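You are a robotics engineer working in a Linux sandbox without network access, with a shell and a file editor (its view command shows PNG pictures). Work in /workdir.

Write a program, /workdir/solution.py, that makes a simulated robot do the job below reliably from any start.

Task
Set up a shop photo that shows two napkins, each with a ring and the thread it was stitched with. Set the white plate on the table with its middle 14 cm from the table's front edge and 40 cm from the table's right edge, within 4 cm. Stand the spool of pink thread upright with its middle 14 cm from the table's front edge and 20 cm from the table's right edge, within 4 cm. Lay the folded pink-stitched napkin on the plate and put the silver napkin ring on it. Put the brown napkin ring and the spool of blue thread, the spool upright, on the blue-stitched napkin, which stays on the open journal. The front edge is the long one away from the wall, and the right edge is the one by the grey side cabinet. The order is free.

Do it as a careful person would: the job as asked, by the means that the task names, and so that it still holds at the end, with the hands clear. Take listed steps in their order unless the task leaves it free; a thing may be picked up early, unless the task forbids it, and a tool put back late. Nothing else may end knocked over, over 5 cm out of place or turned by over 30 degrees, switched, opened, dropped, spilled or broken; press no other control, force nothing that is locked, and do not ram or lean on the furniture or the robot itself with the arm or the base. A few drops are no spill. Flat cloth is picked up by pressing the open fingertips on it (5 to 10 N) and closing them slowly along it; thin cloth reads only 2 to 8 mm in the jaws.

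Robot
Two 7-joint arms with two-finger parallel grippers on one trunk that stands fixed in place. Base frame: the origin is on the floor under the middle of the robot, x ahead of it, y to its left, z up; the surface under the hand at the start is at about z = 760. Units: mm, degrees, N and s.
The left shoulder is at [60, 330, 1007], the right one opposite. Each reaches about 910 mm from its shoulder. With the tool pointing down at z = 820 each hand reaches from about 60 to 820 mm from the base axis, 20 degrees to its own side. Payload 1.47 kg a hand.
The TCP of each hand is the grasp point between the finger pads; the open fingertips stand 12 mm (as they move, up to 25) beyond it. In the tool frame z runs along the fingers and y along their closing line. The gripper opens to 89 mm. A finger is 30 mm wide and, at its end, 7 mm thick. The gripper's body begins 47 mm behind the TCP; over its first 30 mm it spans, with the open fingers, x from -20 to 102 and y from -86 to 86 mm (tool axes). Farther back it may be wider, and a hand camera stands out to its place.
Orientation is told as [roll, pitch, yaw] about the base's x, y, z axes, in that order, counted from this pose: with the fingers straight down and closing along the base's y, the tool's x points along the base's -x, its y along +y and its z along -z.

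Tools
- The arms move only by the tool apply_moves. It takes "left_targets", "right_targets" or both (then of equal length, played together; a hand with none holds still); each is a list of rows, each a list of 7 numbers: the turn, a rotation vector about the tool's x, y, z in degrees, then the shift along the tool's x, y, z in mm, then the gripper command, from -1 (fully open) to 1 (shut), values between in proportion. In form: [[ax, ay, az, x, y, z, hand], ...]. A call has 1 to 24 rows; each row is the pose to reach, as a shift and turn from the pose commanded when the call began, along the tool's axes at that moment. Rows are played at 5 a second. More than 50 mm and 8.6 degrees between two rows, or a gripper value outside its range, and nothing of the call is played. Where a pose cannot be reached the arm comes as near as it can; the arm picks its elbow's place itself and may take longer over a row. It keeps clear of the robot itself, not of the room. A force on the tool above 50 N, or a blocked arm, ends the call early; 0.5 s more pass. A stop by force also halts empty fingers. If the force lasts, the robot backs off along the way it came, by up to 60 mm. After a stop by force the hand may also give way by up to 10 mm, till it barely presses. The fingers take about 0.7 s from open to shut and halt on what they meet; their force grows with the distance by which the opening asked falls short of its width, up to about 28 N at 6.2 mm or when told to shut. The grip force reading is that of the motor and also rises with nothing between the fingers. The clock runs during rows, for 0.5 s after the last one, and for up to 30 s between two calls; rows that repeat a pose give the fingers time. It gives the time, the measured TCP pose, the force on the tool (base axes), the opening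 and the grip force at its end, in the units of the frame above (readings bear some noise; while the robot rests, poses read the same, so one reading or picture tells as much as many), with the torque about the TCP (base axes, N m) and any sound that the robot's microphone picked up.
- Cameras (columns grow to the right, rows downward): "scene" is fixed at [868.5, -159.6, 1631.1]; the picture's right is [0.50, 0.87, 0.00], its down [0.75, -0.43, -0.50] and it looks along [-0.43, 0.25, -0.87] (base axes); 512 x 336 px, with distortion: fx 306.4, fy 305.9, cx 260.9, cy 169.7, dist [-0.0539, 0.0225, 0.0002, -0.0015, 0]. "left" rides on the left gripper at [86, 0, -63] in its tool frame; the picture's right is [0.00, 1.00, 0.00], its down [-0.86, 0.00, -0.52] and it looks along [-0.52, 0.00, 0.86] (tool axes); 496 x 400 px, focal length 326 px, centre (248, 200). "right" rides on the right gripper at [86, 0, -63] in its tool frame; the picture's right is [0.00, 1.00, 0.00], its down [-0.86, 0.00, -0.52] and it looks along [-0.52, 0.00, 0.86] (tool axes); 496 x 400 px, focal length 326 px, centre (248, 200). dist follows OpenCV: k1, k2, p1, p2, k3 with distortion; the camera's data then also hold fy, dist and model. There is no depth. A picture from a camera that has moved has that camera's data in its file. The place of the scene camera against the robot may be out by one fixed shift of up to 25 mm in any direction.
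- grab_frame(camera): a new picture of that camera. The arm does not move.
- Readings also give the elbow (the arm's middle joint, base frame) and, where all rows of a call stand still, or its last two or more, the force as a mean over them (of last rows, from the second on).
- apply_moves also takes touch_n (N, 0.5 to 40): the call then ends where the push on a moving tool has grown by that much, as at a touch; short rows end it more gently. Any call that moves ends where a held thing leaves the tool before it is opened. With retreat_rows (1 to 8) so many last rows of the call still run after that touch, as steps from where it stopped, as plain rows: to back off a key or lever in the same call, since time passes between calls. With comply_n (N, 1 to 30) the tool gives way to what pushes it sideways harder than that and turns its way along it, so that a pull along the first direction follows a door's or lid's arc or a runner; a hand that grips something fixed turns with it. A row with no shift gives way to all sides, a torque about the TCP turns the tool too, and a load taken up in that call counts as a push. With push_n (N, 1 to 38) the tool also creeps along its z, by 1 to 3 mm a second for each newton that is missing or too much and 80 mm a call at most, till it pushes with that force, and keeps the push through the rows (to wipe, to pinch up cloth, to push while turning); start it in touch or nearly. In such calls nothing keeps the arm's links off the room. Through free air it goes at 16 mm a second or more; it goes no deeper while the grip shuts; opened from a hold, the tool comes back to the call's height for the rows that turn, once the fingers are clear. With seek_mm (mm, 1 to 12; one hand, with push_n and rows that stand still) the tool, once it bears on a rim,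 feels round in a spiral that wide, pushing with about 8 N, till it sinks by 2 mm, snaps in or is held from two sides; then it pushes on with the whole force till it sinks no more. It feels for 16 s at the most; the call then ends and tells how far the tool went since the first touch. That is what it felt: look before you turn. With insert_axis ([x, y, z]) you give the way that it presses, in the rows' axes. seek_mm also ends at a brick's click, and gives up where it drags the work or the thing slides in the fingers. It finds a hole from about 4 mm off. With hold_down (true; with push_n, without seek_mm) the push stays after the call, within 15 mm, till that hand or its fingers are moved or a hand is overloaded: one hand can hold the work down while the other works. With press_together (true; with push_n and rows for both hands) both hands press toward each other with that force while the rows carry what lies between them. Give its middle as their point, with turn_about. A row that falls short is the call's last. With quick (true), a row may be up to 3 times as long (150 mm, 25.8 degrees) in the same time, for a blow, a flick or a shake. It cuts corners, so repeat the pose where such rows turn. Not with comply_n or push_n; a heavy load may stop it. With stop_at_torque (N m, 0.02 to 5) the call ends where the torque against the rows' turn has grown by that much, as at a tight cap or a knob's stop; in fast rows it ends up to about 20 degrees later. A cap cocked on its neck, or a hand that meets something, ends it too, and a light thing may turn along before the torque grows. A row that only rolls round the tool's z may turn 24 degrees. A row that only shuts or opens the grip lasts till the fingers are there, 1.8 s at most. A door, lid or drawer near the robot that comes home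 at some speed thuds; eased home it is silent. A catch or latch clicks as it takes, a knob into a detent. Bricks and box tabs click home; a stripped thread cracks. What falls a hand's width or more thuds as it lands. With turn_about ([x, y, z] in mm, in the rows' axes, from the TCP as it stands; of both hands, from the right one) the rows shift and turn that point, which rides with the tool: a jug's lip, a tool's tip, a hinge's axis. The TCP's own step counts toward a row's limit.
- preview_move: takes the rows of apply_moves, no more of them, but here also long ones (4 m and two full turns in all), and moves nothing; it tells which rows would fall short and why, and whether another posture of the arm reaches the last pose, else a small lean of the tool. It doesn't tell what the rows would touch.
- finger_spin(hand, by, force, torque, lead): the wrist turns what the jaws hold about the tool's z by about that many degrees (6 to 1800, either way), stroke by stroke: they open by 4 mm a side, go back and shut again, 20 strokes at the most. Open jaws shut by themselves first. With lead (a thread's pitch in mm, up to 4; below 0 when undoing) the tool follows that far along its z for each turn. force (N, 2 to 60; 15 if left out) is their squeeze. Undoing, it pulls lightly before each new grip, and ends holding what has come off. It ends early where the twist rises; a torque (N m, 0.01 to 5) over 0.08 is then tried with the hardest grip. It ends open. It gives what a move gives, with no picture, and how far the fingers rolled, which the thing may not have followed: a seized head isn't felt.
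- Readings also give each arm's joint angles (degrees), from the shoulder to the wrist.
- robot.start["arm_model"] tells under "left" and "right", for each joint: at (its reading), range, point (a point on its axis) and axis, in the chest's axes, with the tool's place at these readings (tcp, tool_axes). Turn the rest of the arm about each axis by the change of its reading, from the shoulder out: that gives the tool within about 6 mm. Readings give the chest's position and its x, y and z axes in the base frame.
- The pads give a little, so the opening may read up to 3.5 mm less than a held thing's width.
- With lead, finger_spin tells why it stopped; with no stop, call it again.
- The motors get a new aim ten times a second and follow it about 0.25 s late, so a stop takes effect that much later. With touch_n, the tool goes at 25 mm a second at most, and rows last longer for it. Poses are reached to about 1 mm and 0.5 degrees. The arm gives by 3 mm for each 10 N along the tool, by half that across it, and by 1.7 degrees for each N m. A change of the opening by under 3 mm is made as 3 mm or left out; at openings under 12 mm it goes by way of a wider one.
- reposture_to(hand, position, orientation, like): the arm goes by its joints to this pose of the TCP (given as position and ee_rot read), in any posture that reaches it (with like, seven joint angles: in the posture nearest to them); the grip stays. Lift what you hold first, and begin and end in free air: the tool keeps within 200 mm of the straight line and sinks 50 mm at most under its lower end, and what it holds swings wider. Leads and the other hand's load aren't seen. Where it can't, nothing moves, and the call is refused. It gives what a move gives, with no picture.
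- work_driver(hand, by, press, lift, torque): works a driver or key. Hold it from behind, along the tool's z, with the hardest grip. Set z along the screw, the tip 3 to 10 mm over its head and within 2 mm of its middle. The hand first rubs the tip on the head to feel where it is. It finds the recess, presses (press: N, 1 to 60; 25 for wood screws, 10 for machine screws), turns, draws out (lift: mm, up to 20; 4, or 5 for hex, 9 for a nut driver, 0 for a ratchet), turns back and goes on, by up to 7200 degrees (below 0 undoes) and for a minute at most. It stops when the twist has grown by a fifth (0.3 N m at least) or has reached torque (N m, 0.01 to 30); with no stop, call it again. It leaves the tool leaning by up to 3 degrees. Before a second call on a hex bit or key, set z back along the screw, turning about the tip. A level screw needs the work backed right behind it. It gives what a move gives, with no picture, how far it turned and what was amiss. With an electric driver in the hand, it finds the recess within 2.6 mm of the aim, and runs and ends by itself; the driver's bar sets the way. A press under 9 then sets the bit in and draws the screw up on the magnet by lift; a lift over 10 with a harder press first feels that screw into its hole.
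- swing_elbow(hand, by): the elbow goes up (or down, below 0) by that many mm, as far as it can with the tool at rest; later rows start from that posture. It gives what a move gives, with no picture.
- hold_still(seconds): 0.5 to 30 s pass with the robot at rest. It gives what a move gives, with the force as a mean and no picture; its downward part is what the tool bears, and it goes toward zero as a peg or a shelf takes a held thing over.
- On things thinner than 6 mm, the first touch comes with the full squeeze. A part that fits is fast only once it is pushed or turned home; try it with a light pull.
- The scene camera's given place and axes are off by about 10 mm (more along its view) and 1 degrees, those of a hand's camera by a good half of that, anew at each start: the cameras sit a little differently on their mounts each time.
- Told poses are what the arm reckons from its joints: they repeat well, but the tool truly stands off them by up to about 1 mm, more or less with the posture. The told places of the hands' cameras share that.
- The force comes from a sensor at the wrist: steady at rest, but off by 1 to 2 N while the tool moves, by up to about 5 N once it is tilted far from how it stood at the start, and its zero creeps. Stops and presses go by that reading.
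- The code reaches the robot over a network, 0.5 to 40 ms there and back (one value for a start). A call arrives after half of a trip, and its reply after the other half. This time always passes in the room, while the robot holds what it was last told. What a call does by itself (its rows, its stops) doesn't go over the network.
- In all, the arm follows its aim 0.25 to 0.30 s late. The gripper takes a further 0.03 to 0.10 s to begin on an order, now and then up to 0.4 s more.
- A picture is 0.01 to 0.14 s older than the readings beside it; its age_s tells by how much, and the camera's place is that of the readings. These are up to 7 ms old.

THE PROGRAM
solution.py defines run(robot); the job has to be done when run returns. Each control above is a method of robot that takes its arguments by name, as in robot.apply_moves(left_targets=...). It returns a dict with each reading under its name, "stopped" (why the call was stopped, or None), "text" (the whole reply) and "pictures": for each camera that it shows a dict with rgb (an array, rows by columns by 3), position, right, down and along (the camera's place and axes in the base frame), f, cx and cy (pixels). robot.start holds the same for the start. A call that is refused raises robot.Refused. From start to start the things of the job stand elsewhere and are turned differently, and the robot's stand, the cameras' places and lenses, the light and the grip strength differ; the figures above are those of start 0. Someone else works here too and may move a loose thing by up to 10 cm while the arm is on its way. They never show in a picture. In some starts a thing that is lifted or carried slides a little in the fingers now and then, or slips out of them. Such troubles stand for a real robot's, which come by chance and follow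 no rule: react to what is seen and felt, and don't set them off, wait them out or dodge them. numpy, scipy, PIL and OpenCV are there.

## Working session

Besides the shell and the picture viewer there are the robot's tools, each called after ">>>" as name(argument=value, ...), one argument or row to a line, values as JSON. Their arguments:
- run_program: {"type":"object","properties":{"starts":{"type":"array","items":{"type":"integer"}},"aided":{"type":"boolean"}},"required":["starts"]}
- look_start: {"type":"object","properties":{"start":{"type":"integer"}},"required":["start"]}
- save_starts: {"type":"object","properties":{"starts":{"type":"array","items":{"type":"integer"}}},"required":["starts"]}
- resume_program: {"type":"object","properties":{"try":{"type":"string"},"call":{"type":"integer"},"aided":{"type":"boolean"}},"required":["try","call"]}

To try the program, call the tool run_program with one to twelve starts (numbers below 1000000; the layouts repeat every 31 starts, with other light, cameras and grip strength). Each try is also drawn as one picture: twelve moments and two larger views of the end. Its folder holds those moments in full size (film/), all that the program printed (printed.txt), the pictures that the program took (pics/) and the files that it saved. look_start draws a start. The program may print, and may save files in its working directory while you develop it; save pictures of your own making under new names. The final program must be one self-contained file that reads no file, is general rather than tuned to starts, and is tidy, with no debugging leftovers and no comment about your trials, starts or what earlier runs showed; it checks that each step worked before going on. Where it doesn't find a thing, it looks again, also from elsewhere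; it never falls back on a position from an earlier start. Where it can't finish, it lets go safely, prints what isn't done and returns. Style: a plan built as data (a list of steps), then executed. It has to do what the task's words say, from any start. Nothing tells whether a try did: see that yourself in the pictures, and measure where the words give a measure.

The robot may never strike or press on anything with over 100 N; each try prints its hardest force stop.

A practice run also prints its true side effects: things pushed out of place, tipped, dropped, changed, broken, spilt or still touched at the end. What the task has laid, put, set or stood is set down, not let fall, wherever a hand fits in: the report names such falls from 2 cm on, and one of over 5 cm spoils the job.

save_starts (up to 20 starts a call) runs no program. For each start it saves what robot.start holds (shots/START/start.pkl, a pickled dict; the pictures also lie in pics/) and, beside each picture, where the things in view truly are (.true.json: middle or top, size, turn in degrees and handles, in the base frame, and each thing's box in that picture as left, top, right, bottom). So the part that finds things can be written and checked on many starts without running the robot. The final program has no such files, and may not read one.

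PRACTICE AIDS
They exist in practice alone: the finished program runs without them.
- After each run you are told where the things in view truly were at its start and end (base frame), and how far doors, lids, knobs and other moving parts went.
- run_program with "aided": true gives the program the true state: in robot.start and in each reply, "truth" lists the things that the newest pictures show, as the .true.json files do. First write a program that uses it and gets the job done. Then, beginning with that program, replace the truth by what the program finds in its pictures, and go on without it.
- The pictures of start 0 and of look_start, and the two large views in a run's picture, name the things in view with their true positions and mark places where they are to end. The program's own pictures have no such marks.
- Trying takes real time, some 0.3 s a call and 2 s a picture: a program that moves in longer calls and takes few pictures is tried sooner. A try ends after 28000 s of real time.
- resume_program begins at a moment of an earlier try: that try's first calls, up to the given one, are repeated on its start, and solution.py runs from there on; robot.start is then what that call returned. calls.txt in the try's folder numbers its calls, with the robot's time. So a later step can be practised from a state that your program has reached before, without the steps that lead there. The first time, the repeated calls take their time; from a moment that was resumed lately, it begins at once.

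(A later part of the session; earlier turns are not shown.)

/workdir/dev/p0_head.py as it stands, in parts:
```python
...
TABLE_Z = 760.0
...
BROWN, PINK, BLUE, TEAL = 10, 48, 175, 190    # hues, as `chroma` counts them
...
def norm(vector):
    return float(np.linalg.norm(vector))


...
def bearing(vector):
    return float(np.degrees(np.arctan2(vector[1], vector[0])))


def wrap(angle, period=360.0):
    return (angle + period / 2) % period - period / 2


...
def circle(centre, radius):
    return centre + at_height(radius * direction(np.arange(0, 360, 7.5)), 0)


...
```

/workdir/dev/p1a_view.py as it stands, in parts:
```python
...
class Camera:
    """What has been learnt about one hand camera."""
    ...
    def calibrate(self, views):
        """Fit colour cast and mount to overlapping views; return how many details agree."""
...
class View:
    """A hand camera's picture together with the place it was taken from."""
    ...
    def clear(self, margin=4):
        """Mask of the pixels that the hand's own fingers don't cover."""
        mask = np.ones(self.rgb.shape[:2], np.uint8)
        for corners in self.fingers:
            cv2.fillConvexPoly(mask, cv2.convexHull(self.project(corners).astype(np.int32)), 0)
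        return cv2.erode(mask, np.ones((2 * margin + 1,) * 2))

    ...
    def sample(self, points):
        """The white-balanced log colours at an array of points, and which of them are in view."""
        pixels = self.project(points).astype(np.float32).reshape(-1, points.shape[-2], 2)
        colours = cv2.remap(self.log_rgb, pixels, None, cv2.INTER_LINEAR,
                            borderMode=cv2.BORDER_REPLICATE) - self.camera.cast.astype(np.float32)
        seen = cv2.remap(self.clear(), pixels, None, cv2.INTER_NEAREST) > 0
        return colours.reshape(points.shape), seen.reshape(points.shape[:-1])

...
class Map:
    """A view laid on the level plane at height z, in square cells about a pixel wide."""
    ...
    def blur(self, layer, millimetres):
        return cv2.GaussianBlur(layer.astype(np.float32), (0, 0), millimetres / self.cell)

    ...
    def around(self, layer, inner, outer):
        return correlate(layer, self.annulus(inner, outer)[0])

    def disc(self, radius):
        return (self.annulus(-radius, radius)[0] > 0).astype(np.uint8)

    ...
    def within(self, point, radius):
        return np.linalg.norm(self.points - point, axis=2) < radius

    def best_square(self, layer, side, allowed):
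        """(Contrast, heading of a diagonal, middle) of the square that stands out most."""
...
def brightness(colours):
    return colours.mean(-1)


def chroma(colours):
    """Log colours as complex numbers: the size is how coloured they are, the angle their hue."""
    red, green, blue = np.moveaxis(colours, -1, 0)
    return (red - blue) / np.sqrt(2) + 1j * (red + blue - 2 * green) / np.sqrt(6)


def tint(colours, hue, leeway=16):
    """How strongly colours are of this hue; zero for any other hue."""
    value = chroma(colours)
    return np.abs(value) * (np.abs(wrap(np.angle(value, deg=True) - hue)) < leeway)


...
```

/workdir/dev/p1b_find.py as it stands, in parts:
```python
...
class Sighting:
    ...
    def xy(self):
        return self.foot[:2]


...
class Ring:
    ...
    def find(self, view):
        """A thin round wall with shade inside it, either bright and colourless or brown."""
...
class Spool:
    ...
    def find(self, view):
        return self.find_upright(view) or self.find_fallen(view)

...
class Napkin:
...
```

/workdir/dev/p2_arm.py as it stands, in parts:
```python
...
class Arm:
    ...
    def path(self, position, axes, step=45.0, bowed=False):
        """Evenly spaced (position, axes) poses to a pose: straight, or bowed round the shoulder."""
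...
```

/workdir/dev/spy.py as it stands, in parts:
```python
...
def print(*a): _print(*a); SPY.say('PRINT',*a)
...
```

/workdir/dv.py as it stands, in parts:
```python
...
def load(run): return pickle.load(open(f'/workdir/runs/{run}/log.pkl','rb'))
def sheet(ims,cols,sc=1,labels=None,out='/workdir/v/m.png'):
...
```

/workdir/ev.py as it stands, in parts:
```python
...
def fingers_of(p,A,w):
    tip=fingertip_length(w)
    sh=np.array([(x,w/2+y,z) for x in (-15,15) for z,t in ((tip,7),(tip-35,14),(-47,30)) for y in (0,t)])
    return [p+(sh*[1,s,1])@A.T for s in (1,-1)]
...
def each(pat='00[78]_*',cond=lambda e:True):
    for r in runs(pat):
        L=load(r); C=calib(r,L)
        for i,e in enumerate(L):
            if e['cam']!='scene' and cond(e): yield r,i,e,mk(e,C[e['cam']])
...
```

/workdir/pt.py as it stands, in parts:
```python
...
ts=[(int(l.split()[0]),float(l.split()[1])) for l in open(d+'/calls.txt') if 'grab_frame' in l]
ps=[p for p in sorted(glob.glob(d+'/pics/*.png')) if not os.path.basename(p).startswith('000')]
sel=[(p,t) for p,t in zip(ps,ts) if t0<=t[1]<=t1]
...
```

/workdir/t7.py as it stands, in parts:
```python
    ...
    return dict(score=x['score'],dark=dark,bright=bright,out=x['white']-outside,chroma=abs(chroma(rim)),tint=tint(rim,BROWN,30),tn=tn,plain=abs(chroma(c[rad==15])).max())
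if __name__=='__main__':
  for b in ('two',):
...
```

View /workdir/v/m323.png

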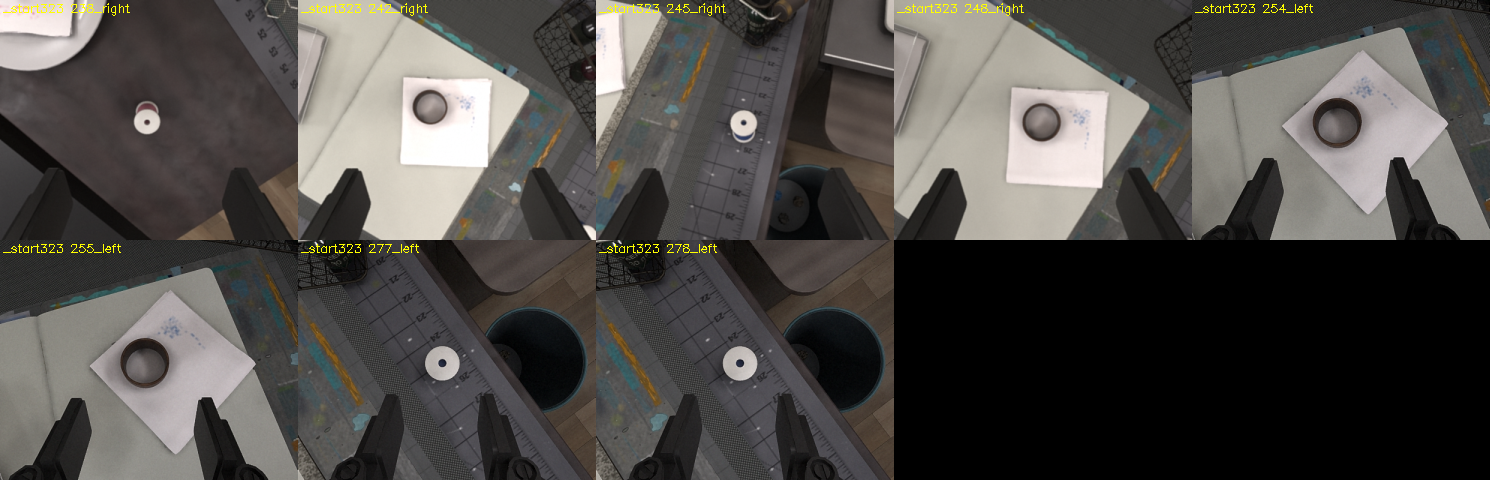

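View /workdir/v/m.png

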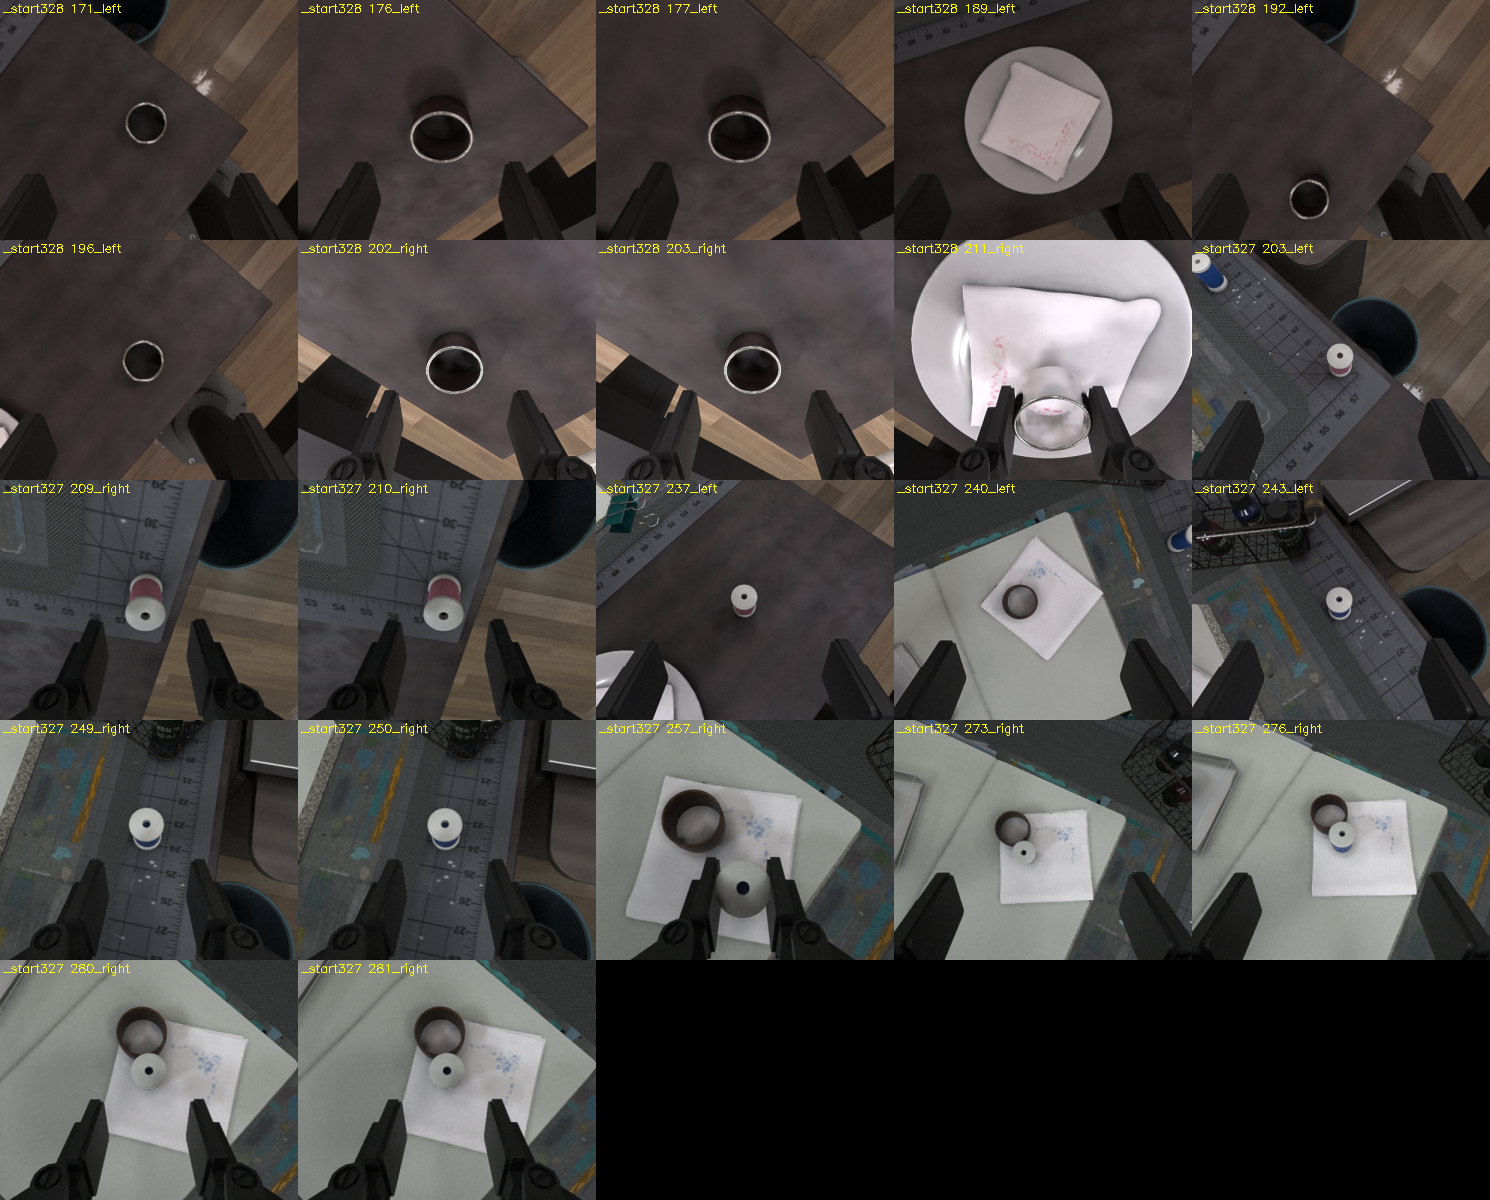

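```bash
cd /workdir && cat runs/042_start327/pics/257_right.json; echo; cat ev.py; cat dv.py | head -40; cat ed.py; cat build.sh
```

```text
{"position": [812.5, 16.0, 951.1], "right": [0.6328, -0.7743, 0.0037], "down": [-0.7545, -0.6178, -0.2215], "along": [0.1738, 0.1373, -0.9752], "f": 326.3, "cx": 248.0, "cy": 200.0, "age_s": 0.109}
import sys,os,time
from dv import *
src=''.join(open(f).read() for f in sorted(glob.glob('/workdir/dev/p[01]*.py')))
exec(src)
def fingers_of(p,A,w):
    tip=fingertip_length(w)
    sh=np.array([(x,w/2+y,z) for x in (-15,15) for z,t in ((tip,7),(tip-35,14),(-47,30)) for y in (0,t)])
    return [p+(sh*[1,s,1])@A.T for s in (1,-1)]
def mk(e,cam):
    c=e['cam']; r=e['read']; A=Rotation.from_euler('xyz',r[c+'_ee_rot'],degrees=True).as_matrix()@POINTING_DOWN
    return View(e['pic'],cam,fingers_of(np.array(r[c+'_position']),A,r[c+'_gripper_width']))
def calib(run,L):
    f=f'/workdir/runs/{run}/cal2.pkl'
    if not os.path.exists(f):
        out={}
        for c in ('left','right'):
            cam=Camera(); n=cam.calibrate([mk(e,cam) for e in L if e['cam']==c and e['tag'] in ('calib','survey','bnap')]); out[c]=(cam.mount_error,cam.cast,n)
        pickle.dump(out,open(f,'wb'))
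    out={}
    for c,(m,w,n) in pickle.load(open(f,'rb')).items():
        out[c]=Camera(); out[c].mount_error=m; out[c].cast=w; out[c].n=n; out[c].white=np.median([mk(e,out[c]).white for e in L if e['cam']==c][:6])
    return out
def runs(pat='00[78]_*'): return sorted([r.split('/')[-2] for r in glob.glob(f'/workdir/runs/{pat}/log.pkl')],key=lambda r:(r[:3],int(r.split('start')[1])))
def each(pat='00[78]_*',cond=lambda e:True):
    for r in runs(pat):
        L=load(r); C=calib(r,L)
        for i,e in enumerate(L):
            if e['cam']!='scene' and cond(e): yield r,i,e,mk(e,C[e['cam']])
def true_top(e,i):
    k=e['known'].get(i)
    if k is None or not any(t==k for t in e['truth']): return None
    c=np.array(k['centre'])
    if 'foot_top_z' in k: c[2]=k['foot_top_z'][1]
    return c
def pc(a): return np.round(np.percentile(a,[0,2,10,50,90,98,100],axis=0).T,3).tolist() if len(a) else None
np.set_printoptions(precision=2,suppress=True,linewidth=200)
import pickle,cv2,numpy as np,glob
def load(run): return pickle.load(open(f'/workdir/runs/{run}/log.pkl','rb'))
def sheet(ims,cols,sc=1,labels=None,out='/workdir/v/m.png'):
    o=[]
    for k,a in enumerate(ims):
        if a.ndim==2: a=np.dstack([a]*3)
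        if a.dtype!=np.uint8: a=np.clip(a,0,255).astype(np.uint8)
        a=cv2.resize(np.ascontiguousarray(a[...,::-1]),None,fx=sc,fy=sc,interpolation=cv2.INTER_AREA if sc<1 else cv2.INTER_CUBIC)
        if labels: cv2.putText(a,str(labels[k]),(3,12),0,0.4,(0,255,255),1)
        o.append(a)
    H=max(i.shape[0] for i in o); W=max(i.shape[1] for i in o)
    o=[cv2.copyMakeBorder(i,0,H-i.shape[0],0,W-i.shape[1],0) for i in o]
    while len(o)%cols: o.append(np.zeros_like(o[0]))
    cv2.imwrite(out,np.vstack([np.hstack(o[i:i+cols]) for i in range(0,len(o),cols)]))
def sub(f,pairs):
    s=open(f).read()
    for a,b in pairs:
        assert s.count(a)==1,(f,a,s.count(a))
        s=s.replace(a,b)
    open(f,'w').write(s)
def block(f,start,end,new):
    s=open(f).read(); a=s.index(start); b=s.index(end,a); open(f,'w').write(s[:a]+new+s[b:])
H,V,F,A,J=['dev/'+x+'.py' for x in ('p0_head','p1a_view','p1b_find','p2_arm','p3_job')]
#!/bin/bash
# ./build.sh        -> final program ; ./build.sh dev/spy.py [more] -> with harness
cd /workdir && cat dev/p0_head.py dev/p1a_view.py dev/p1b_find.py dev/p2_arm.py dev/p3_job.py "$@" > solution.py && python -c "import solution" && wc -l solution.py
```

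```bash
cd /workdir; cat > fin.py <<'EOF'
"""views from the pictures of final-build runs (finger opening estimated from the picture)"""
from ev import *
import json
def pic(p):
    j=json.load(open(p[:-4]+'.json')); j['rgb']=cv2.imread(p)[...,::-1].copy(); return j
Rc=np.array([[0,1,0],[-.857,0,-.515],[-.515,0,.857]]).T
def view(p,cam,w=None):
    j=pic(p); C=np.column_stack([j['right'],j['down'],j['along']]); A=C@Rc.T; pos=np.array(j['position'])-A@[86,0,-63]
    if w is None:
        g=j['rgb'].mean(2); best=[]
        for w in (89,66,60,48,44,27,3):
            v=View(j,cam,fingers_of(pos,A,w)); m=v.clear(0)==0
            best.append((np.percentile(g[m],85)+g[m].mean(),w))
        w=min(best)[1]
    v=View(j,cam,fingers_of(pos,A,w)); v.w=w; v.path=p; return v
def views(d):
    ps=[p for p in sorted(glob.glob(d+'/pics/*.png')) if not os.path.basename(p).startswith('000')]
    f=d+'/cal3.pkl'; cams={}
    if os.path.exists(f):
        for s,x in pickle.load(open(f,'rb')).items(): cams[s]=Camera(); cams[s].__dict__.update(x)
    else:
        for s in ('left','right'):
            cams[s]=Camera(); cams[s].calibrate([view(p,cams[s],89) for p in ps if s in p][:6])
        pickle.dump({s:c.__dict__ for s,c in cams.items()},open(f,'wb'))
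    for p in ps: yield view(p,cams['left' if 'left' in p else 'right'])
BN=Napkin('b',BLUE,13,23); PN=Napkin('p',PINK+12,25,3)
if __name__=='__main__':
    for d in sys.argv[1:]:
        print(d)
        for v in views(d):
            s=BN.find(v)
            if s: print('  ',os.path.basename(v.path)[:5],v.w,s.xy.round(),round(s.heading),end=';')
        print()
EOF
python3 fin.py runs/042_start323 runs/042_start327; nproc
```

```text
runs/042_start323
   012_l 89 [763.  94.] -15;   032_r 66 [764.  94.] -15;   056_r 89 [765.  94.] -15;   078_l 44 [764.  94.] -15;   086_l 89 [764.  95.] -15;   090_l 89 [764.  94.] -15;   242_r 89 [757. 107.] 165;   248_r 89 [766.  94.] -15;   254_l 66 [765.  95.] -15;   255_l 66 [765.  94.] -15;   286_l 27 [765.  94.] -15;   303_l 89 [765.  94.] -15;   306_l 89 [764.  94.] -15;   309_l 48 [765.  94.] -15;   310_l 48 [765.  93.] -15;   317_l 27 [765.  94.] -15;   331_l 89 [764.  94.] -15;   334_l 89 [764.  94.] -15;   337_l 89 [764.  95.] -15;   354_l 27 [764.  94.] -15;   362_l 89 [764.  95.] -15;   365_l 89 [765.  94.] -15;   386_l 89 [765.  94.] -15;   390_l 89 [765.  94.] -15;   393_l 89 [764.  94.] -15;   396_l 89 [765.  95.] -15;   418_l 89 [764.  95.] -15;   421_l 89 [765.  94.] -15;
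runs/042_start327
   011_l 89 [815.  43.] -15;   056_r 89 [814.  44.] -15;   079_l 44 [815.  43.] -15;   087_l 89 [815.  43.] -15;   091_l 89 [815.  43.] -15;   240_l 89 [816.  45.] -15;   257_r 27 [838.  59.] -105;   273_r 89 [815.  44.] -15;   276_r 89 [814.  45.] -15;   280_r 48 [814.  45.] -15;   281_r 48 [814.  45.] -15;   289_r 27 [816.  44.] -15;   304_r 89 [814.  44.] -15;   307_r 89 [814.  44.] -15;   310_r 89 [814.  44.] -15;   313_r 89 [813.  44.] -15;   320_l 66 [815.  43.] -15;   321_l 66 [815.  42.] -15;   328_l 44 [816.  42.] -15;   336_l 89 [815.  44.] -15;   339_l 89 [815.  44.] -15;   360_l 89 [816.  44.] -15;   364_l 89 [816.  44.] -15;   367_l 89 [815.  44.] -15;   370_l 89 [815.  45.] -15;   392_l 89 [815.  44.] -15;   395_l 89 [817.  44.] -15;
2
```

```bash
cd /workdir && cat > nd.py <<'EOF'
from fin import *
def dbg(self,view):
    chart = Map(view, TABLE_Z + self.level + self.height, finest=1.2, margin=50)
    fine, coarse = chart.blur(chart.colours, 1), chart.blur(chart.colours, 4)
    cloth = chart.seen & (brightness(coarse) > view.white - 0.55) & (abs(chroma(coarse)) < 0.12)
    inner = cv2.erode(cloth.astype(np.uint8), chart.disc(6))
    ground = chart.blur(fine * inner[..., None], 12) / (chart.blur(inner, 12)[..., None] + 1e-6)
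    s0 = inner * tint(fine - ground, self.hue, self.leeway) > 0.03
    stitches = s0& (abs(chroma(fine)) > abs(chroma(ground)))
    area = chart.around(stitches, -45, 45) * np.pi * 45 ** 2
    densest = chart.points.reshape(-1, 3)[area.argmax()]
    corner = chart.points[stitches & chart.within(densest, 60)].mean(0)
    allowed = (chart.within(corner, 55) & ~chart.within(corner, 18) & (chart.around(cloth, -55, 55) > 0.45))
    light = brightness(fine) + 2 * chroma(fine).imag
    own = np.percentile(light[cloth & chart.within(densest, 50)], 70)
    likeness = np.where(chart.seen, np.clip(light - own, -0.25, 0), -0.12)
    print(area.max(),corner,chart.best_square(likeness,120,allowed),view.camera.cast)
    a=np.clip(np.exp(chart.colours)-5,0,255)*(0.4+0.6*chart.seen[...,None]); b=a.copy(); b[inner==0]*=.6; b[s0]=[255,255,0]; b[stitches]=[255,0,0]
    c=np.dstack([(likeness+.25)*1000]*3); c[allowed,2]=0
    return [a,b,c]
ims=[]
for x in sys.argv[1:]:
    d,n=x.split(':')
    for v in views('runs/'+d):
        if os.path.basename(v.path).startswith(n): ims+=dbg(BN,v)
sheet(ims,3,1)
EOF
python3 nd.py 042_start323:242 042_start327:257
```

```text
187.1874 [705.67 124.17 786.  ] (np.float32(0.09581849), 75, array([757.14, 107.2 , 786.  ])) [ 0.04  0.01 -0.05]
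214.54556 [852.75  32.26 786.  ] (np.float32(0.06823099), 75, array([837.66,  58.58, 786.  ])) [-0.    0.02 -0.02]
```

View /workdir/v/m.png

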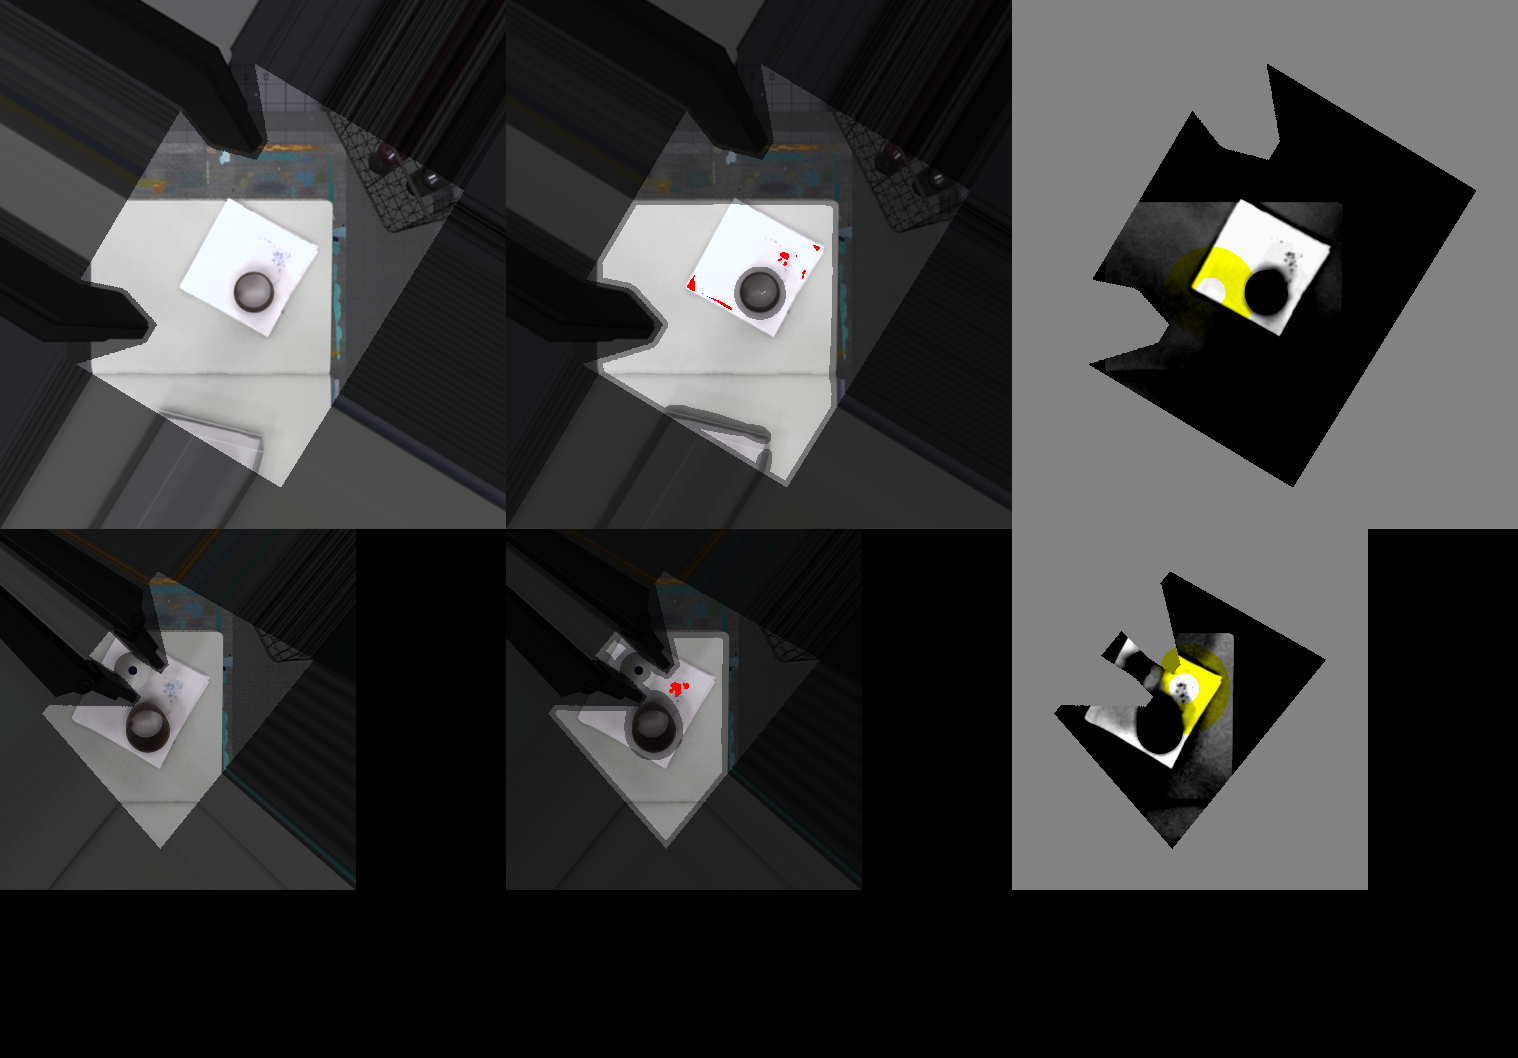

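```bash
cd /workdir && ls runs/*/log.pkl | cut -d/ -f2 | cut -c1-3 | uniq -c | tr '\n' ' '; cat > ne.py <<'EOF'
from fin import *
from multiprocessing import Pool
cv2.setNumThreads(1)
def variants(self,view):
    chart = Map(view, TABLE_Z + self.level + self.height, finest=1.2, margin=50)
    fine, coarse = chart.blur(chart.colours, 1), chart.blur(chart.colours, 4)
    cloth = chart.seen & (brightness(coarse) > view.white - 0.55) & (abs(chroma(coarse)) < 0.12)
    inner = cv2.erode(cloth.astype(np.uint8), chart.disc(6))
    ground = chart.blur(fine * inner[..., None], 12) / (chart.blur(inner, 12)[..., None] + 1e-6)
    s0 = inner * tint(fine - ground, self.hue, self.leeway) > 0.03
    s0 &= (abs(chroma(fine)) > abs(chroma(ground)))
    hat=cv2.morphologyEx(brightness(fine),cv2.MORPH_BLACKHAT,chart.disc(6))
    out={}
    for name,stitches,free in (('old',s0,False),('hat',s0&(hat>0.02),True),('hatc',s0&(hat>0.02),False)):
        out[name]=None
        area = chart.around(stitches, -45, 45) * np.pi * 45 ** 2
        if area.max()<30: continue
        densest = chart.points.reshape(-1, 3)[area.argmax()]
        corner = chart.points[stitches & chart.within(densest, 60)].mean(0)
        allowed = chart.within(corner, 55) & ~chart.within(corner, 18)
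        if not free: allowed &= (chart.around(cloth, -55, 55) > 0.45)
        if not allowed.any(): continue
        light = brightness(fine) + 2 * chroma(fine).imag
        own = np.percentile(light[cloth & chart.within(densest, 50)], 70)
        likeness = np.where(chart.seen, np.clip(light - own, -0.25, 0), -0.12)
        contrast, angle, middle = chart.best_square(likeness, self.width, allowed)
        boxed = np.mean(tint(coarse[chart.within(middle, 50)], TEAL, 9) > 0.2) > 0.1
        h=bearing(corner-middle); m=chart.within(middle,55)
        out[name]=dict(xy=middle[:2],area=area.max(),con=contrast,boxed=boxed,head=h+wrap(angle-h,90),skew=wrap(angle-h,90),d=norm(corner-middle),share=cloth[m].mean(),seen=chart.seen[m].mean())
    return out
def job(d):
    f=d+'/ne.pkl'
    if os.path.exists(f): return
    R=[]; r=d.split('/')[-1]
    if os.path.exists(d+'/log.pkl'):
        for r,i,e,v in each(r):
            for k,T in (('bnap',BN),('pnap',PN)):
                q=e['known'].get(k)
                if q: 
                    c=np.array(q['centre']); R.append((r,i,k,e['tag'],c,v.sample(circle(c,60))[1].mean(),v.position,variants(T,v)))
    else:
        for v in views(d):
            for k,T in (('bnap',BN),('pnap',PN)):
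                R.append([r,os.path.basename(v.path)[:3],k,'w%d'%v.w,None,None,v.position,variants(T,v),v])
        c=np.median([x[7]['old']['xy'] for x in R if x[2]=='bnap' and x[7]['old'] and x[7]['old']['con']>.1],axis=0)
        for x in R:
            v=x.pop()
            cs=[np.r_[c,786]] if x[2]=='bnap' else [np.r_[c+[-421,367],763],np.r_[c+[-414,109],768]]
            o=x[7]['old'] or x[7]['hat']
            x[4]=min(cs,key=lambda q:norm(q[:2]-(o['xy'] if o else 0))); x[5]=v.sample(circle(x[4],60))[1].mean() if (o or x[2]=='bnap') else 0
    pickle.dump(R,open(f,'wb'))
if __name__=='__main__':
    with Pool(2) as p: p.map(job,sys.argv[1:],1)
EOF
time timeout 570 python3 ne.py runs/04[012]_* runs/03[67]_* ; ls runs/*/ne.pkl | wc -l
```

```text
      4 007      10 008       2 010       3 011       6 013       4 024       4 031       6 032       1 034       6 036      10 037       2 039 21
real	9m30.013s
user	0m0.557s
sys	0m0.039s
```

```bash
cd /workdir && pkill -f ne.py; export OMP_NUM_THREADS=1 OPENBLAS_NUM_THREADS=1; python3 ne.py runs/04[012]_* runs/03[67]_* runs/00[78]_* runs/03[12]_* runs/013_* 2>&1 | tail -5; ls runs/*/ne.pkl | wc -l
```

```text
Still running in the background as job /tmp/bash_jobs.1000/60ebbec56389 (pid 9184).
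```

```bash
cd /workdir && ls runs/*/ne.pkl | wc -l; cat > na.py <<'EOF'
import pickle,glob,numpy as np,sys
np.set_printoptions(precision=2,suppress=True,linewidth=200)
R=sum([list(pickle.load(open(f,'rb'))) for f in sorted(glob.glob('runs/*/ne.pkl'))],[])
wrap=lambda a:(a+180)%360-180
def base(o): return o and o['area']>=50 and not o['boxed'] and o['con']*min(o['area'],200)>=12
def err(x,o): return np.linalg.norm(o['xy']-x[4][:2]), abs(wrap(o['head']-(-15 if x[2]=='bnap' else 180)))
def good(x,o): e,h=err(x,o); return e<(12 if x[2]=='bnap' else 30) and h<40
def rep(name,var,ok,N=8):
    for k in ('bnap','pnap'):
        X=[x for x in R if x[2]==k and not (k=='pnap' and (x[4][2]>780 or x[3]=='w3'))]
        acc=[x for x in X if ok(x[7][var])]; bad=[x for x in acc if not good(x,x[7][var])]
        near=lambda x:x[5]>.95 and np.linalg.norm((x[6]-x[4])[:2])<.6*(x[6]-x[4])[2] and (x[6]-x[4])[2]<300
        miss=[x for x in X if near(x) and not ok(x[7][var])]
        print(name,k,'n',len(X),'acc',len(acc),'bad',len(bad),'near',sum(map(near,X)),'missed',len(miss))
        for t,L in (('bad',bad),('miss',miss)):
          for x in L[:N]:
            o=x[7][var]; print('    ',t,x[0],x[1],x[3][:22],'vis %.2f'%x[5],o and 'err %.0f h %.0f'%err(x,o),o and ' '.join('%s %.2f'%(q,o[q]) for q in ('area','con','skew','d','share','seen')))
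if __name__=='__main__':
    for v in ('old','hatc','hat'): rep(v,v,base,5)
    for k in ('bnap','pnap'):
        G=[x[7]['hat'] for x in R if x[2]==k and base(x[7]['hat']) and good(x,x[7]['hat'])]
        for q in ('area','con','skew','d','share','seen'): print(k,q,np.percentile([g[q] for g in G],[0,.5,2,10,50,90,98,99.5,100]))
EOF
python3 na.py
```

```text
56
old bnap n 3438 acc 730 bad 15 near 490 missed 2
     bad 031_start25 60 locate:silver vis 0.00 err 432 h 15 area 164.15 con 0.12 skew -1.86 d 18.53 share 0.92 seen 1.00
     bad 031_start25 66 locate:plate vis 0.00 err 433 h 20 area 151.19 con 0.13 skew 9.94 d 18.85 share 0.93 seen 1.00
     bad 031_start25 67 locate:plate vis 0.00 err 432 h 20 area 146.87 con 0.13 skew 14.63 d 18.01 share 0.94 seen 1.00
     bad 031_start25 70 locate:silver vis 0.00 err 431 h 15 area 156.95 con 0.12 skew -0.59 d 18.05 share 0.92 seen 1.00
     bad 036_start110 36 locate:pnap vis 0.00 err 429 h 15 area 110.87 con 0.12 skew -5.15 d 18.07 share 0.94 seen 1.00
     miss 042_start328 059 w89 vis 1.00 err 1 h 0 area 69.12 con 0.17 skew 6.76 d 38.71 share 1.00 seen 1.00
     miss 042_start328 066 w89 vis 1.00 err 1 h 0 area 51.84 con 0.15 skew 7.86 d 38.71 share 1.00 seen 1.00
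old pnap n 3370 acc 816 bad 27 near 380 missed 1
     bad 007_start1 48 over silver vis 0.83 err 6 h 90 area 172.79 con 0.12 skew -38.10 d 39.25 share 0.79 seen 0.96
     bad 008_start5 43 over silver vis 0.81 err 1 h 90 area 151.19 con 0.12 skew -37.90 d 39.37 share 0.80 seen 0.91
     bad 008_start6 43 over silver vis 0.79 err 5 h 90 area 132.47 con 0.10 skew -35.01 d 38.99 share 0.73 seen 0.90
     bad 031_start25 58 follow stand:silver vis 0.83 err 4 h 90 area 152.63 con 0.11 skew 42.05 d 34.82 share 0.75 seen 0.95
     bad 036_start106 59 locate:pink vis 0.35 err 41 h 0 area 231.82 con 0.06 skew 43.39 d 47.06 share 0.56 seen 0.66
     miss 041_start326 130 w89 vis 1.00 err 59 h 50 area 146.87 con 0.08 skew -11.42 d 33.49 share 1.00 seen 1.00
hatc bnap n 3438 acc 727 bad 11 near 490 missed 2
     bad 031_start25 60 locate:silver vis 0.00 err 432 h 15 area 158.39 con 0.12 skew -1.04 d 18.59 share 0.92 seen 1.00
     bad 031_start25 66 locate:plate vis 0.00 err 433 h 20 area 151.19 con 0.13 skew 9.94 d 18.85 share 0.93 seen 1.00
     bad 031_start25 67 locate:plate vis 0.00 err 432 h 20 area 142.55 con 0.13 skew 15.22 d 18.11 share 0.94 seen 1.00
     bad 031_start25 70 locate:silver vis 0.00 err 431 h 15 area 143.99 con 0.12 skew 1.17 d 18.27 share 0.92 seen 1.00
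     bad 036_start110 51 locate:plate vis 0.00 err 430 h 20 area 155.51 con 0.10 skew 29.79 d 18.10 share 0.92 seen 1.00
     miss 042_start328 059 w89 vis 1.00 err 1 h 0 area 69.12 con 0.17 skew 6.76 d 38.71 share 1.00 seen 1.00
     miss 042_start328 066 w89 vis 1.00 err 1 h 0 area 51.84 con 0.15 skew 7.86 d 38.71 share 1.00 seen 1.00
hatc pnap n 3370 acc 813 bad 25 near 380 missed 1
     bad 007_start1 48 over silver vis 0.83 err 6 h 90 area 171.35 con 0.12 skew -38.34 d 39.24 share 0.79 seen 0.96
     bad 008_start5 43 over silver vis 0.81 err 1 h 90 area 143.99 con 0.12 skew -36.65 d 40.31 share 0.80 seen 0.91
     bad 008_start6 43 over silver vis 0.79 err 5 h 90 area 132.47 con 0.10 skew -35.01 d 38.99 share 0.73 seen 0.90
     bad 031_start25 58 follow stand:silver vis 0.83 err 4 h 90 area 148.31 con 0.11 skew 41.54 d 34.82 share 0.75 seen 0.95
     bad 036_start106 59 locate:pink vis 0.35 err 41 h 0 area 214.55 con 0.06 skew 43.58 d 49.00 share 0.56 seen 0.66
     miss 041_start326 130 w89 vis 1.00 err 59 h 50 area 112.31 con 0.08 skew -14.56 d 27.97 share 1.00 seen 1.00
hat bnap n 3438 acc 736 bad 10 near 490 missed 2
     bad 031_start25 60 locate:silver vis 0.00 err 432 h 15 area 158.39 con 0.12 skew -1.04 d 18.59 share 0.92 seen 1.00
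     bad 031_start25 66 locate:plate vis 0.00 err 433 h 20 area 151.19 con 0.13 skew 9.94 d 18.85 share 0.93 seen 1.00
     bad 031_start25 67 locate:plate vis 0.00 err 432 h 20 area 142.55 con 0.13 skew 15.22 d 18.11 share 0.94 seen 1.00
     bad 031_start25 70 locate:silver vis 0.00 err 431 h 15 area 143.99 con 0.12 skew 1.17 d 18.27 share 0.92 seen 1.00
     bad 036_start110 51 locate:plate vis 0.00 err 430 h 20 area 155.51 con 0.10 skew 29.79 d 18.10 share 0.92 seen 1.00
     miss 042_start328 059 w89 vis 1.00 err 1 h 0 area 69.12 con 0.17 skew 6.76 d 38.71 share 1.00 seen 1.00
     miss 042_start328 066 w89 vis 1.00 err 1 h 0 area 51.84 con 0.15 skew 7.86 d 38.71 share 1.00 seen 1.00
hat pnap n 3370 acc 834 bad 23 near 380 missed 1
     bad 007_start1 48 over silver vis 0.83 err 6 h 90 area 171.35 con 0.12 skew -38.34 d 39.24 share 0.79 seen 0.96
     bad 008_start5 43 over silver vis 0.81 err 1 h 90 area 143.99 con 0.12 skew -36.65 d 40.31 share 0.80 seen 0.91
     bad 008_start6 43 over silver vis 0.79 err 5 h 90 area 132.47 con 0.10 skew -35.01 d 38.99 share 0.73 seen 0.90
     bad 031_start25 58 follow stand:silver vis 0.83 err 4 h 90 area 148.31 con 0.11 skew 41.54 d 34.82 share 0.75 seen 0.95
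     bad 037_start117 39 follow stand:silver vis 0.79 err 5 h 90 area 151.19 con 0.10 skew -40.66 d 31.75 share 0.79 seen 0.85
     miss 041_start326 130 w89 vis 1.00 err 59 h 50 area 112.31 con 0.08 skew -14.56 d 27.97 share 1.00 seen 1.00
bnap area [ 80.63  98.27 143.99 219.59 255.58 287.98 313.63 338.74 365.74]
bnap con [0.07 0.09 0.1  0.12 0.2  0.22 0.23 0.23 0.24]
bnap skew [-33.38  -1.56   2.02   3.57   7.53  13.32  19.2   25.16  29.89]
bnap d [23.1  28.54 31.77 35.2  38.32 39.47 40.15 40.74 41.72]
bnap share [0.28 0.38 0.4  0.53 0.77 1.   1.   1.   1.  ]
bnap seen [0.28 0.62 0.7  0.8  1.   1.   1.   1.   1.  ]
pnap area [131.03 149.87 164.15 259.57 405.34 453.82 484.5  495.36 499.14]
pnap con [0.06 0.07 0.08 0.11 0.18 0.21 0.22 0.22 0.22]
pnap skew [-42.99 -41.7  -31.84 -11.8    0.3    4.27  24.59  38.82  42.19]
pnap d [18.41 23.47 27.55 30.13 32.56 35.97 39.4  48.38 54.71]
pnap share [0.16 0.26 0.33 0.82 0.93 1.   1.   1.   1.  ]
pnap seen [0.16 0.26 0.34 0.89 1.   1.   1.   1.   1.  ]
```

```bash
cd /workdir && sleep 100; ls runs/*/ne.pkl | wc -l; cat > nb.py <<'EOF'
from na import *
def off(o): return np.hypot(o['d']*np.cos(np.radians(o['skew']))-35,o['d']*np.sin(np.radians(o['skew'])))
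rep('off15','hat',lambda o:base(o) and off(o)<15,14)
for k in ('bnap','pnap'):
    F=[x for x in R if x[2]==k and (x[3].startswith('follow') or x[3] in('w27','w44')) and x[5]>.5 and x[4][2]<790 and (k=='bnap' or x[4][2]<780)]
    print(k,'follow',len(F),sum(bool(base(x[7]['old'])) for x in F),sum(bool(base(x[7]['hat']) and off(x[7]['hat'])<15) for x in F))
EOF
python3 nb.py
```

```text
65
off15 bnap n 4090 acc 865 bad 0 near 604 missed 8
     miss 031_start30 37 locate:brown vis 1.00 err 3 h 0 area 348.46 con 0.21 skew 25.70 d 29.44 share 0.78 seen 1.00
     miss 032_start103 50 locate:brown vis 1.00 err 2 h 0 area 371.49 con 0.22 skew 27.11 d 28.60 share 0.77 seen 1.00
     miss 037_start114 50 locate:brown vis 1.00 err 2 h 0 area 365.74 con 0.22 skew 29.89 d 28.30 share 0.75 seen 1.00
     miss 041_start335 267 w89 vis 1.00 err 1 h 0 area 344.14 con 0.21 skew 25.35 d 29.44 share 0.75 seen 1.00
     miss 042_start318 269 w89 vis 1.00 err 1 h 0 area 359.98 con 0.21 skew 28.57 d 28.90 share 0.78 seen 1.00
     miss 042_start320 267 w89 vis 1.00 err 0 h 0 area 359.98 con 0.20 skew 28.79 d 27.41 share 0.76 seen 1.00
     miss 042_start328 059 w89 vis 1.00 err 1 h 0 area 69.12 con 0.17 skew 6.76 d 38.71 share 1.00 seen 1.00
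     miss 042_start328 066 w89 vis 1.00 err 1 h 0 area 51.84 con 0.15 skew 7.86 d 38.71 share 1.00 seen 1.00
off15 pnap n 4013 acc 979 bad 11 near 459 missed 7
     bad 041_start319 107 w89 vis 0.96 err 70 h 15 area 373.38 con 0.22 skew -1.46 d 32.06 share 1.00 seen 1.00
     bad 041_start319 110 w89 vis 0.12 err 71 h 15 area 282.22 con 0.15 skew -22.20 d 38.02 share 0.58 seen 0.58
     bad 041_start319 125 w66 vis 0.35 err 70 h 15 area 391.23 con 0.13 skew -2.39 d 33.52 share 0.82 seen 0.82
     bad 041_start319 129 w66 vis 0.44 err 69 h 15 area 384.59 con 0.14 skew -2.09 d 33.19 share 0.94 seen 0.94
     bad 041_start319 132 w89 vis 1.00 err 69 h 15 area 417.56 con 0.22 skew -3.75 d 32.15 share 1.00 seen 1.00
     bad 041_start319 139 w89 vis 1.00 err 71 h 15 area 430.33 con 0.16 skew -5.57 d 32.74 share 1.00 seen 1.00
     bad 041_start319 140 w89 vis 1.00 err 71 h 15 area 434.34 con 0.16 skew -4.53 d 32.29 share 1.00 seen 1.00
     bad 041_start326 107 w89 vis 1.00 err 66 h 20 area 363.75 con 0.18 skew -0.10 d 32.98 share 1.00 seen 1.00
     bad 041_start326 117 w89 vis 1.00 err 65 h 20 area 386.51 con 0.20 skew -1.09 d 30.80 share 1.00 seen 1.00
     bad 041_start326 121 w89 vis 1.00 err 65 h 15 area 433.18 con 0.15 skew -8.14 d 34.30 share 1.00 seen 1.00
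     bad 041_start326 122 w89 vis 1.00 err 63 h 15 area 425.73 con 0.15 skew -10.66 d 34.87 share 1.00 seen 1.00
     miss 013_start14 123 locate:pnap vis 1.00 err 6 h 20 area 266.38 con 0.13 skew 44.08 d 29.33 share 0.83 seen 1.00
     miss 013_start14 124 locate:silver vis 1.00 err 5 h 20 area 282.22 con 0.13 skew 41.77 d 28.64 share 0.81 seen 1.00
     miss 040_start314 135 w66 vis 1.00 err 39 h 20 area 230.38 con 0.10 skew 40.07 d 53.88 share 1.00 seen 1.00
     miss 040_start316 133 w48 vis 1.00 err 34 h 20 area 162.71 con 0.09 skew 44.65 d 48.05 share 1.00 seen 1.00
     miss 041_start317 131 w48 vis 0.96 err 38 h 25 area 145.43 con 0.10 skew 35.60 d 39.70 share 0.99 seen 1.00
     miss 041_start326 130 w89 vis 1.00 err 59 h 50 area 112.31 con 0.08 skew -14.56 d 27.97 share 1.00 seen 1.00
     miss 042_start325 135 w60 vis 1.00 err 32 h 25 area 184.31 con 0.09 skew 39.00 d 48.92 share 0.99 seen 1.00
bnap follow 104 98 104
pnap follow 61 12 1
```

```bash
cd /workdir; cmp solution.py sol_v1.py; ls runs/*/ne.pkl | wc -l; pgrep -fa "python3 ne" | head -2; cat > nb.py <<'EOF'
import na
from na import *
na.R[:]=[x for x in R if not (x[2]=='pnap' and x[0] in('041_start319','041_start326'))]
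rep('d21-50','hat',lambda o:base(o) and 22<o['d']<50,16)
for k in ('bnap','pnap'):
    F=[x for x in R if x[2]==k and (x[3].startswith('follow') or x[3] in('w27','w44')) and x[5]>.5 and x[4][2]<790 and (k=='bnap' or x[4][2]<780)]
    A=[x for x in F if base(x[7]['hat']) and 22<x[7]['hat']['d']<50]
    print(k,'follow',len(F),sum(bool(base(x[7]['old'])) for x in F),len(A),np.max([err(x,x[7]['hat']) for x in A],axis=0))
for x in R:
    if (x[0],x[1],x[2]) in (('042_start323','242','bnap'),('042_start327','257','bnap')): print(x[:3],x[4],x[7]['hat'])
print([ (x[0],x[1],x[3]) for x in R if x[2]=='bnap' and base(x[7]['old']) and not good(x,x[7]['old']) and err(x,x[7]['old'])[0]<200])
EOF
python3 nb.py
```

```text
69
d21-50 bnap n 4488 acc 1021 bad 1 near 691 missed 2
     bad 013_start15 42 locate:pink vis 0.00 err 433 h 70 area 326.50 con 0.07 skew 35.62 d 42.10 share 0.94 seen 0.96
     miss 042_start328 059 w89 vis 1.00 err 1 h 0 area 69.12 con 0.17 skew 6.76 d 38.71 share 1.00 seen 1.00
     miss 042_start328 066 w89 vis 1.00 err 1 h 0 area 51.84 con 0.15 skew 7.86 d 38.71 share 1.00 seen 1.00
d21-50 pnap n 4284 acc 1088 bad 11 near 491 missed 1
     bad 007_start1 48 over silver vis 0.83 err 6 h 90 area 171.35 con 0.12 skew -38.34 d 39.24 share 0.79 seen 0.96
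     bad 008_start5 43 over silver vis 0.81 err 1 h 90 area 143.99 con 0.12 skew -36.65 d 40.31 share 0.80 seen 0.91
     bad 008_start6 43 over silver vis 0.79 err 5 h 90 area 132.47 con 0.10 skew -35.01 d 38.99 share 0.73 seen 0.90
     bad 013_start14 82 follow stand:silver vis 0.71 err 4 h 95 area 129.59 con 0.12 skew -41.55 d 26.17 share 0.74 seen 0.79
     bad 013_start19 57 locate:pink vis 0.44 err 26 h 90 area 177.11 con 0.08 skew -42.69 d 32.40 share 0.56 seen 0.59
     bad 031_start25 58 follow stand:silver vis 0.83 err 4 h 90 area 148.31 con 0.11 skew 41.54 d 34.82 share 0.75 seen 0.95
     bad 037_start117 39 follow stand:silver vis 0.79 err 5 h 90 area 151.19 con 0.10 skew -40.66 d 31.75 share 0.79 seen 0.85
     bad 040_start316 133 w48 vis 1.00 err 34 h 20 area 162.71 con 0.09 skew 44.65 d 48.05 share 1.00 seen 1.00
     bad 041_start317 131 w48 vis 0.96 err 38 h 25 area 145.43 con 0.10 skew 35.60 d 39.70 share 0.99 seen 1.00
     bad 042_start325 135 w60 vis 1.00 err 32 h 25 area 184.31 con 0.09 skew 39.00 d 48.92 share 0.99 seen 1.00
     bad 042_start328 145 w44 vis 0.94 err 44 h 25 area 139.67 con 0.09 skew 41.36 d 46.55 share 1.00 seen 1.00
     miss 040_start314 135 w66 vis 1.00 err 39 h 20 area 230.38 con 0.10 skew 40.07 d 53.88 share 1.00 seen 1.00
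bnap follow 112 105 111 [ 4. 10.]
pnap follow 61 12 8 [43.53 95.  ]
['042_start323', '242', 'bnap'] [764.61  94.25 786.  ] {'xy': array([765.54,  94.  ]), 'area': np.float32(106.552826), 'con': np.float32(0.21004578), 'boxed': np.False_, 'head': -15.000000000000004, 'skew': 3.2496761315312597, 'd': 38.0603472990329, 'share': np.float64(0.8215207163454242), 'seen': np.float64(1.0)}
['042_start327', '257', 'bnap'] [814.83  43.9  786.  ] {'xy': array([814.86,  45.38]), 'area': np.float32(188.6273), 'con': np.float32(0.12690395), 'boxed': np.False_, 'head': -14.999999999999996, 'skew': 4.41065426308802, 'd': 39.63608656068826, 'share': np.float64(0.39596296858400365), 'seen': np.float64(0.7671877371376536)}
[('042_start323', '242', 'w89'), ('042_start327', '257', 'w27')]
```

```bash
cd /workdir && sed -i 's/    return \[a,b,c\]/    r=chart.within(corner,110); ys,xs=np.nonzero(r); return [q[ys.min():ys.max(),xs.min():xs.max()] for q in (a,b)]/; s/^sheet(ims,3,1)/sheet(ims,4,2)/' nd.py && python3 nd.py 042_start318:269 042_start320:267 041_start335:267 042_start328:066
```

```text
372.9349 [835.61  74.15 786.  ] (np.float32(0.21059158), 75, array([814.09,  93.75, 786.  ])) [-0.01 -0.    0.01]
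359.97574 [833.8   74.49 786.  ] (np.float32(0.20077032), 75, array([814.01,  93.46, 786.  ])) [-0.01 -0.01  0.02]
347.01663 [838.01  74.08 786.  ] (np.float32(0.21345471), 75, array([815.43,  93.08, 786.  ])) [-0.01  0.01 -0.  ]
51.83651 [902.29  77.53 786.  ] (np.float32(0.14670567), 75, array([866.62,  92.57, 786.  ])) [ 0.01 -0.01 -0.01]
```

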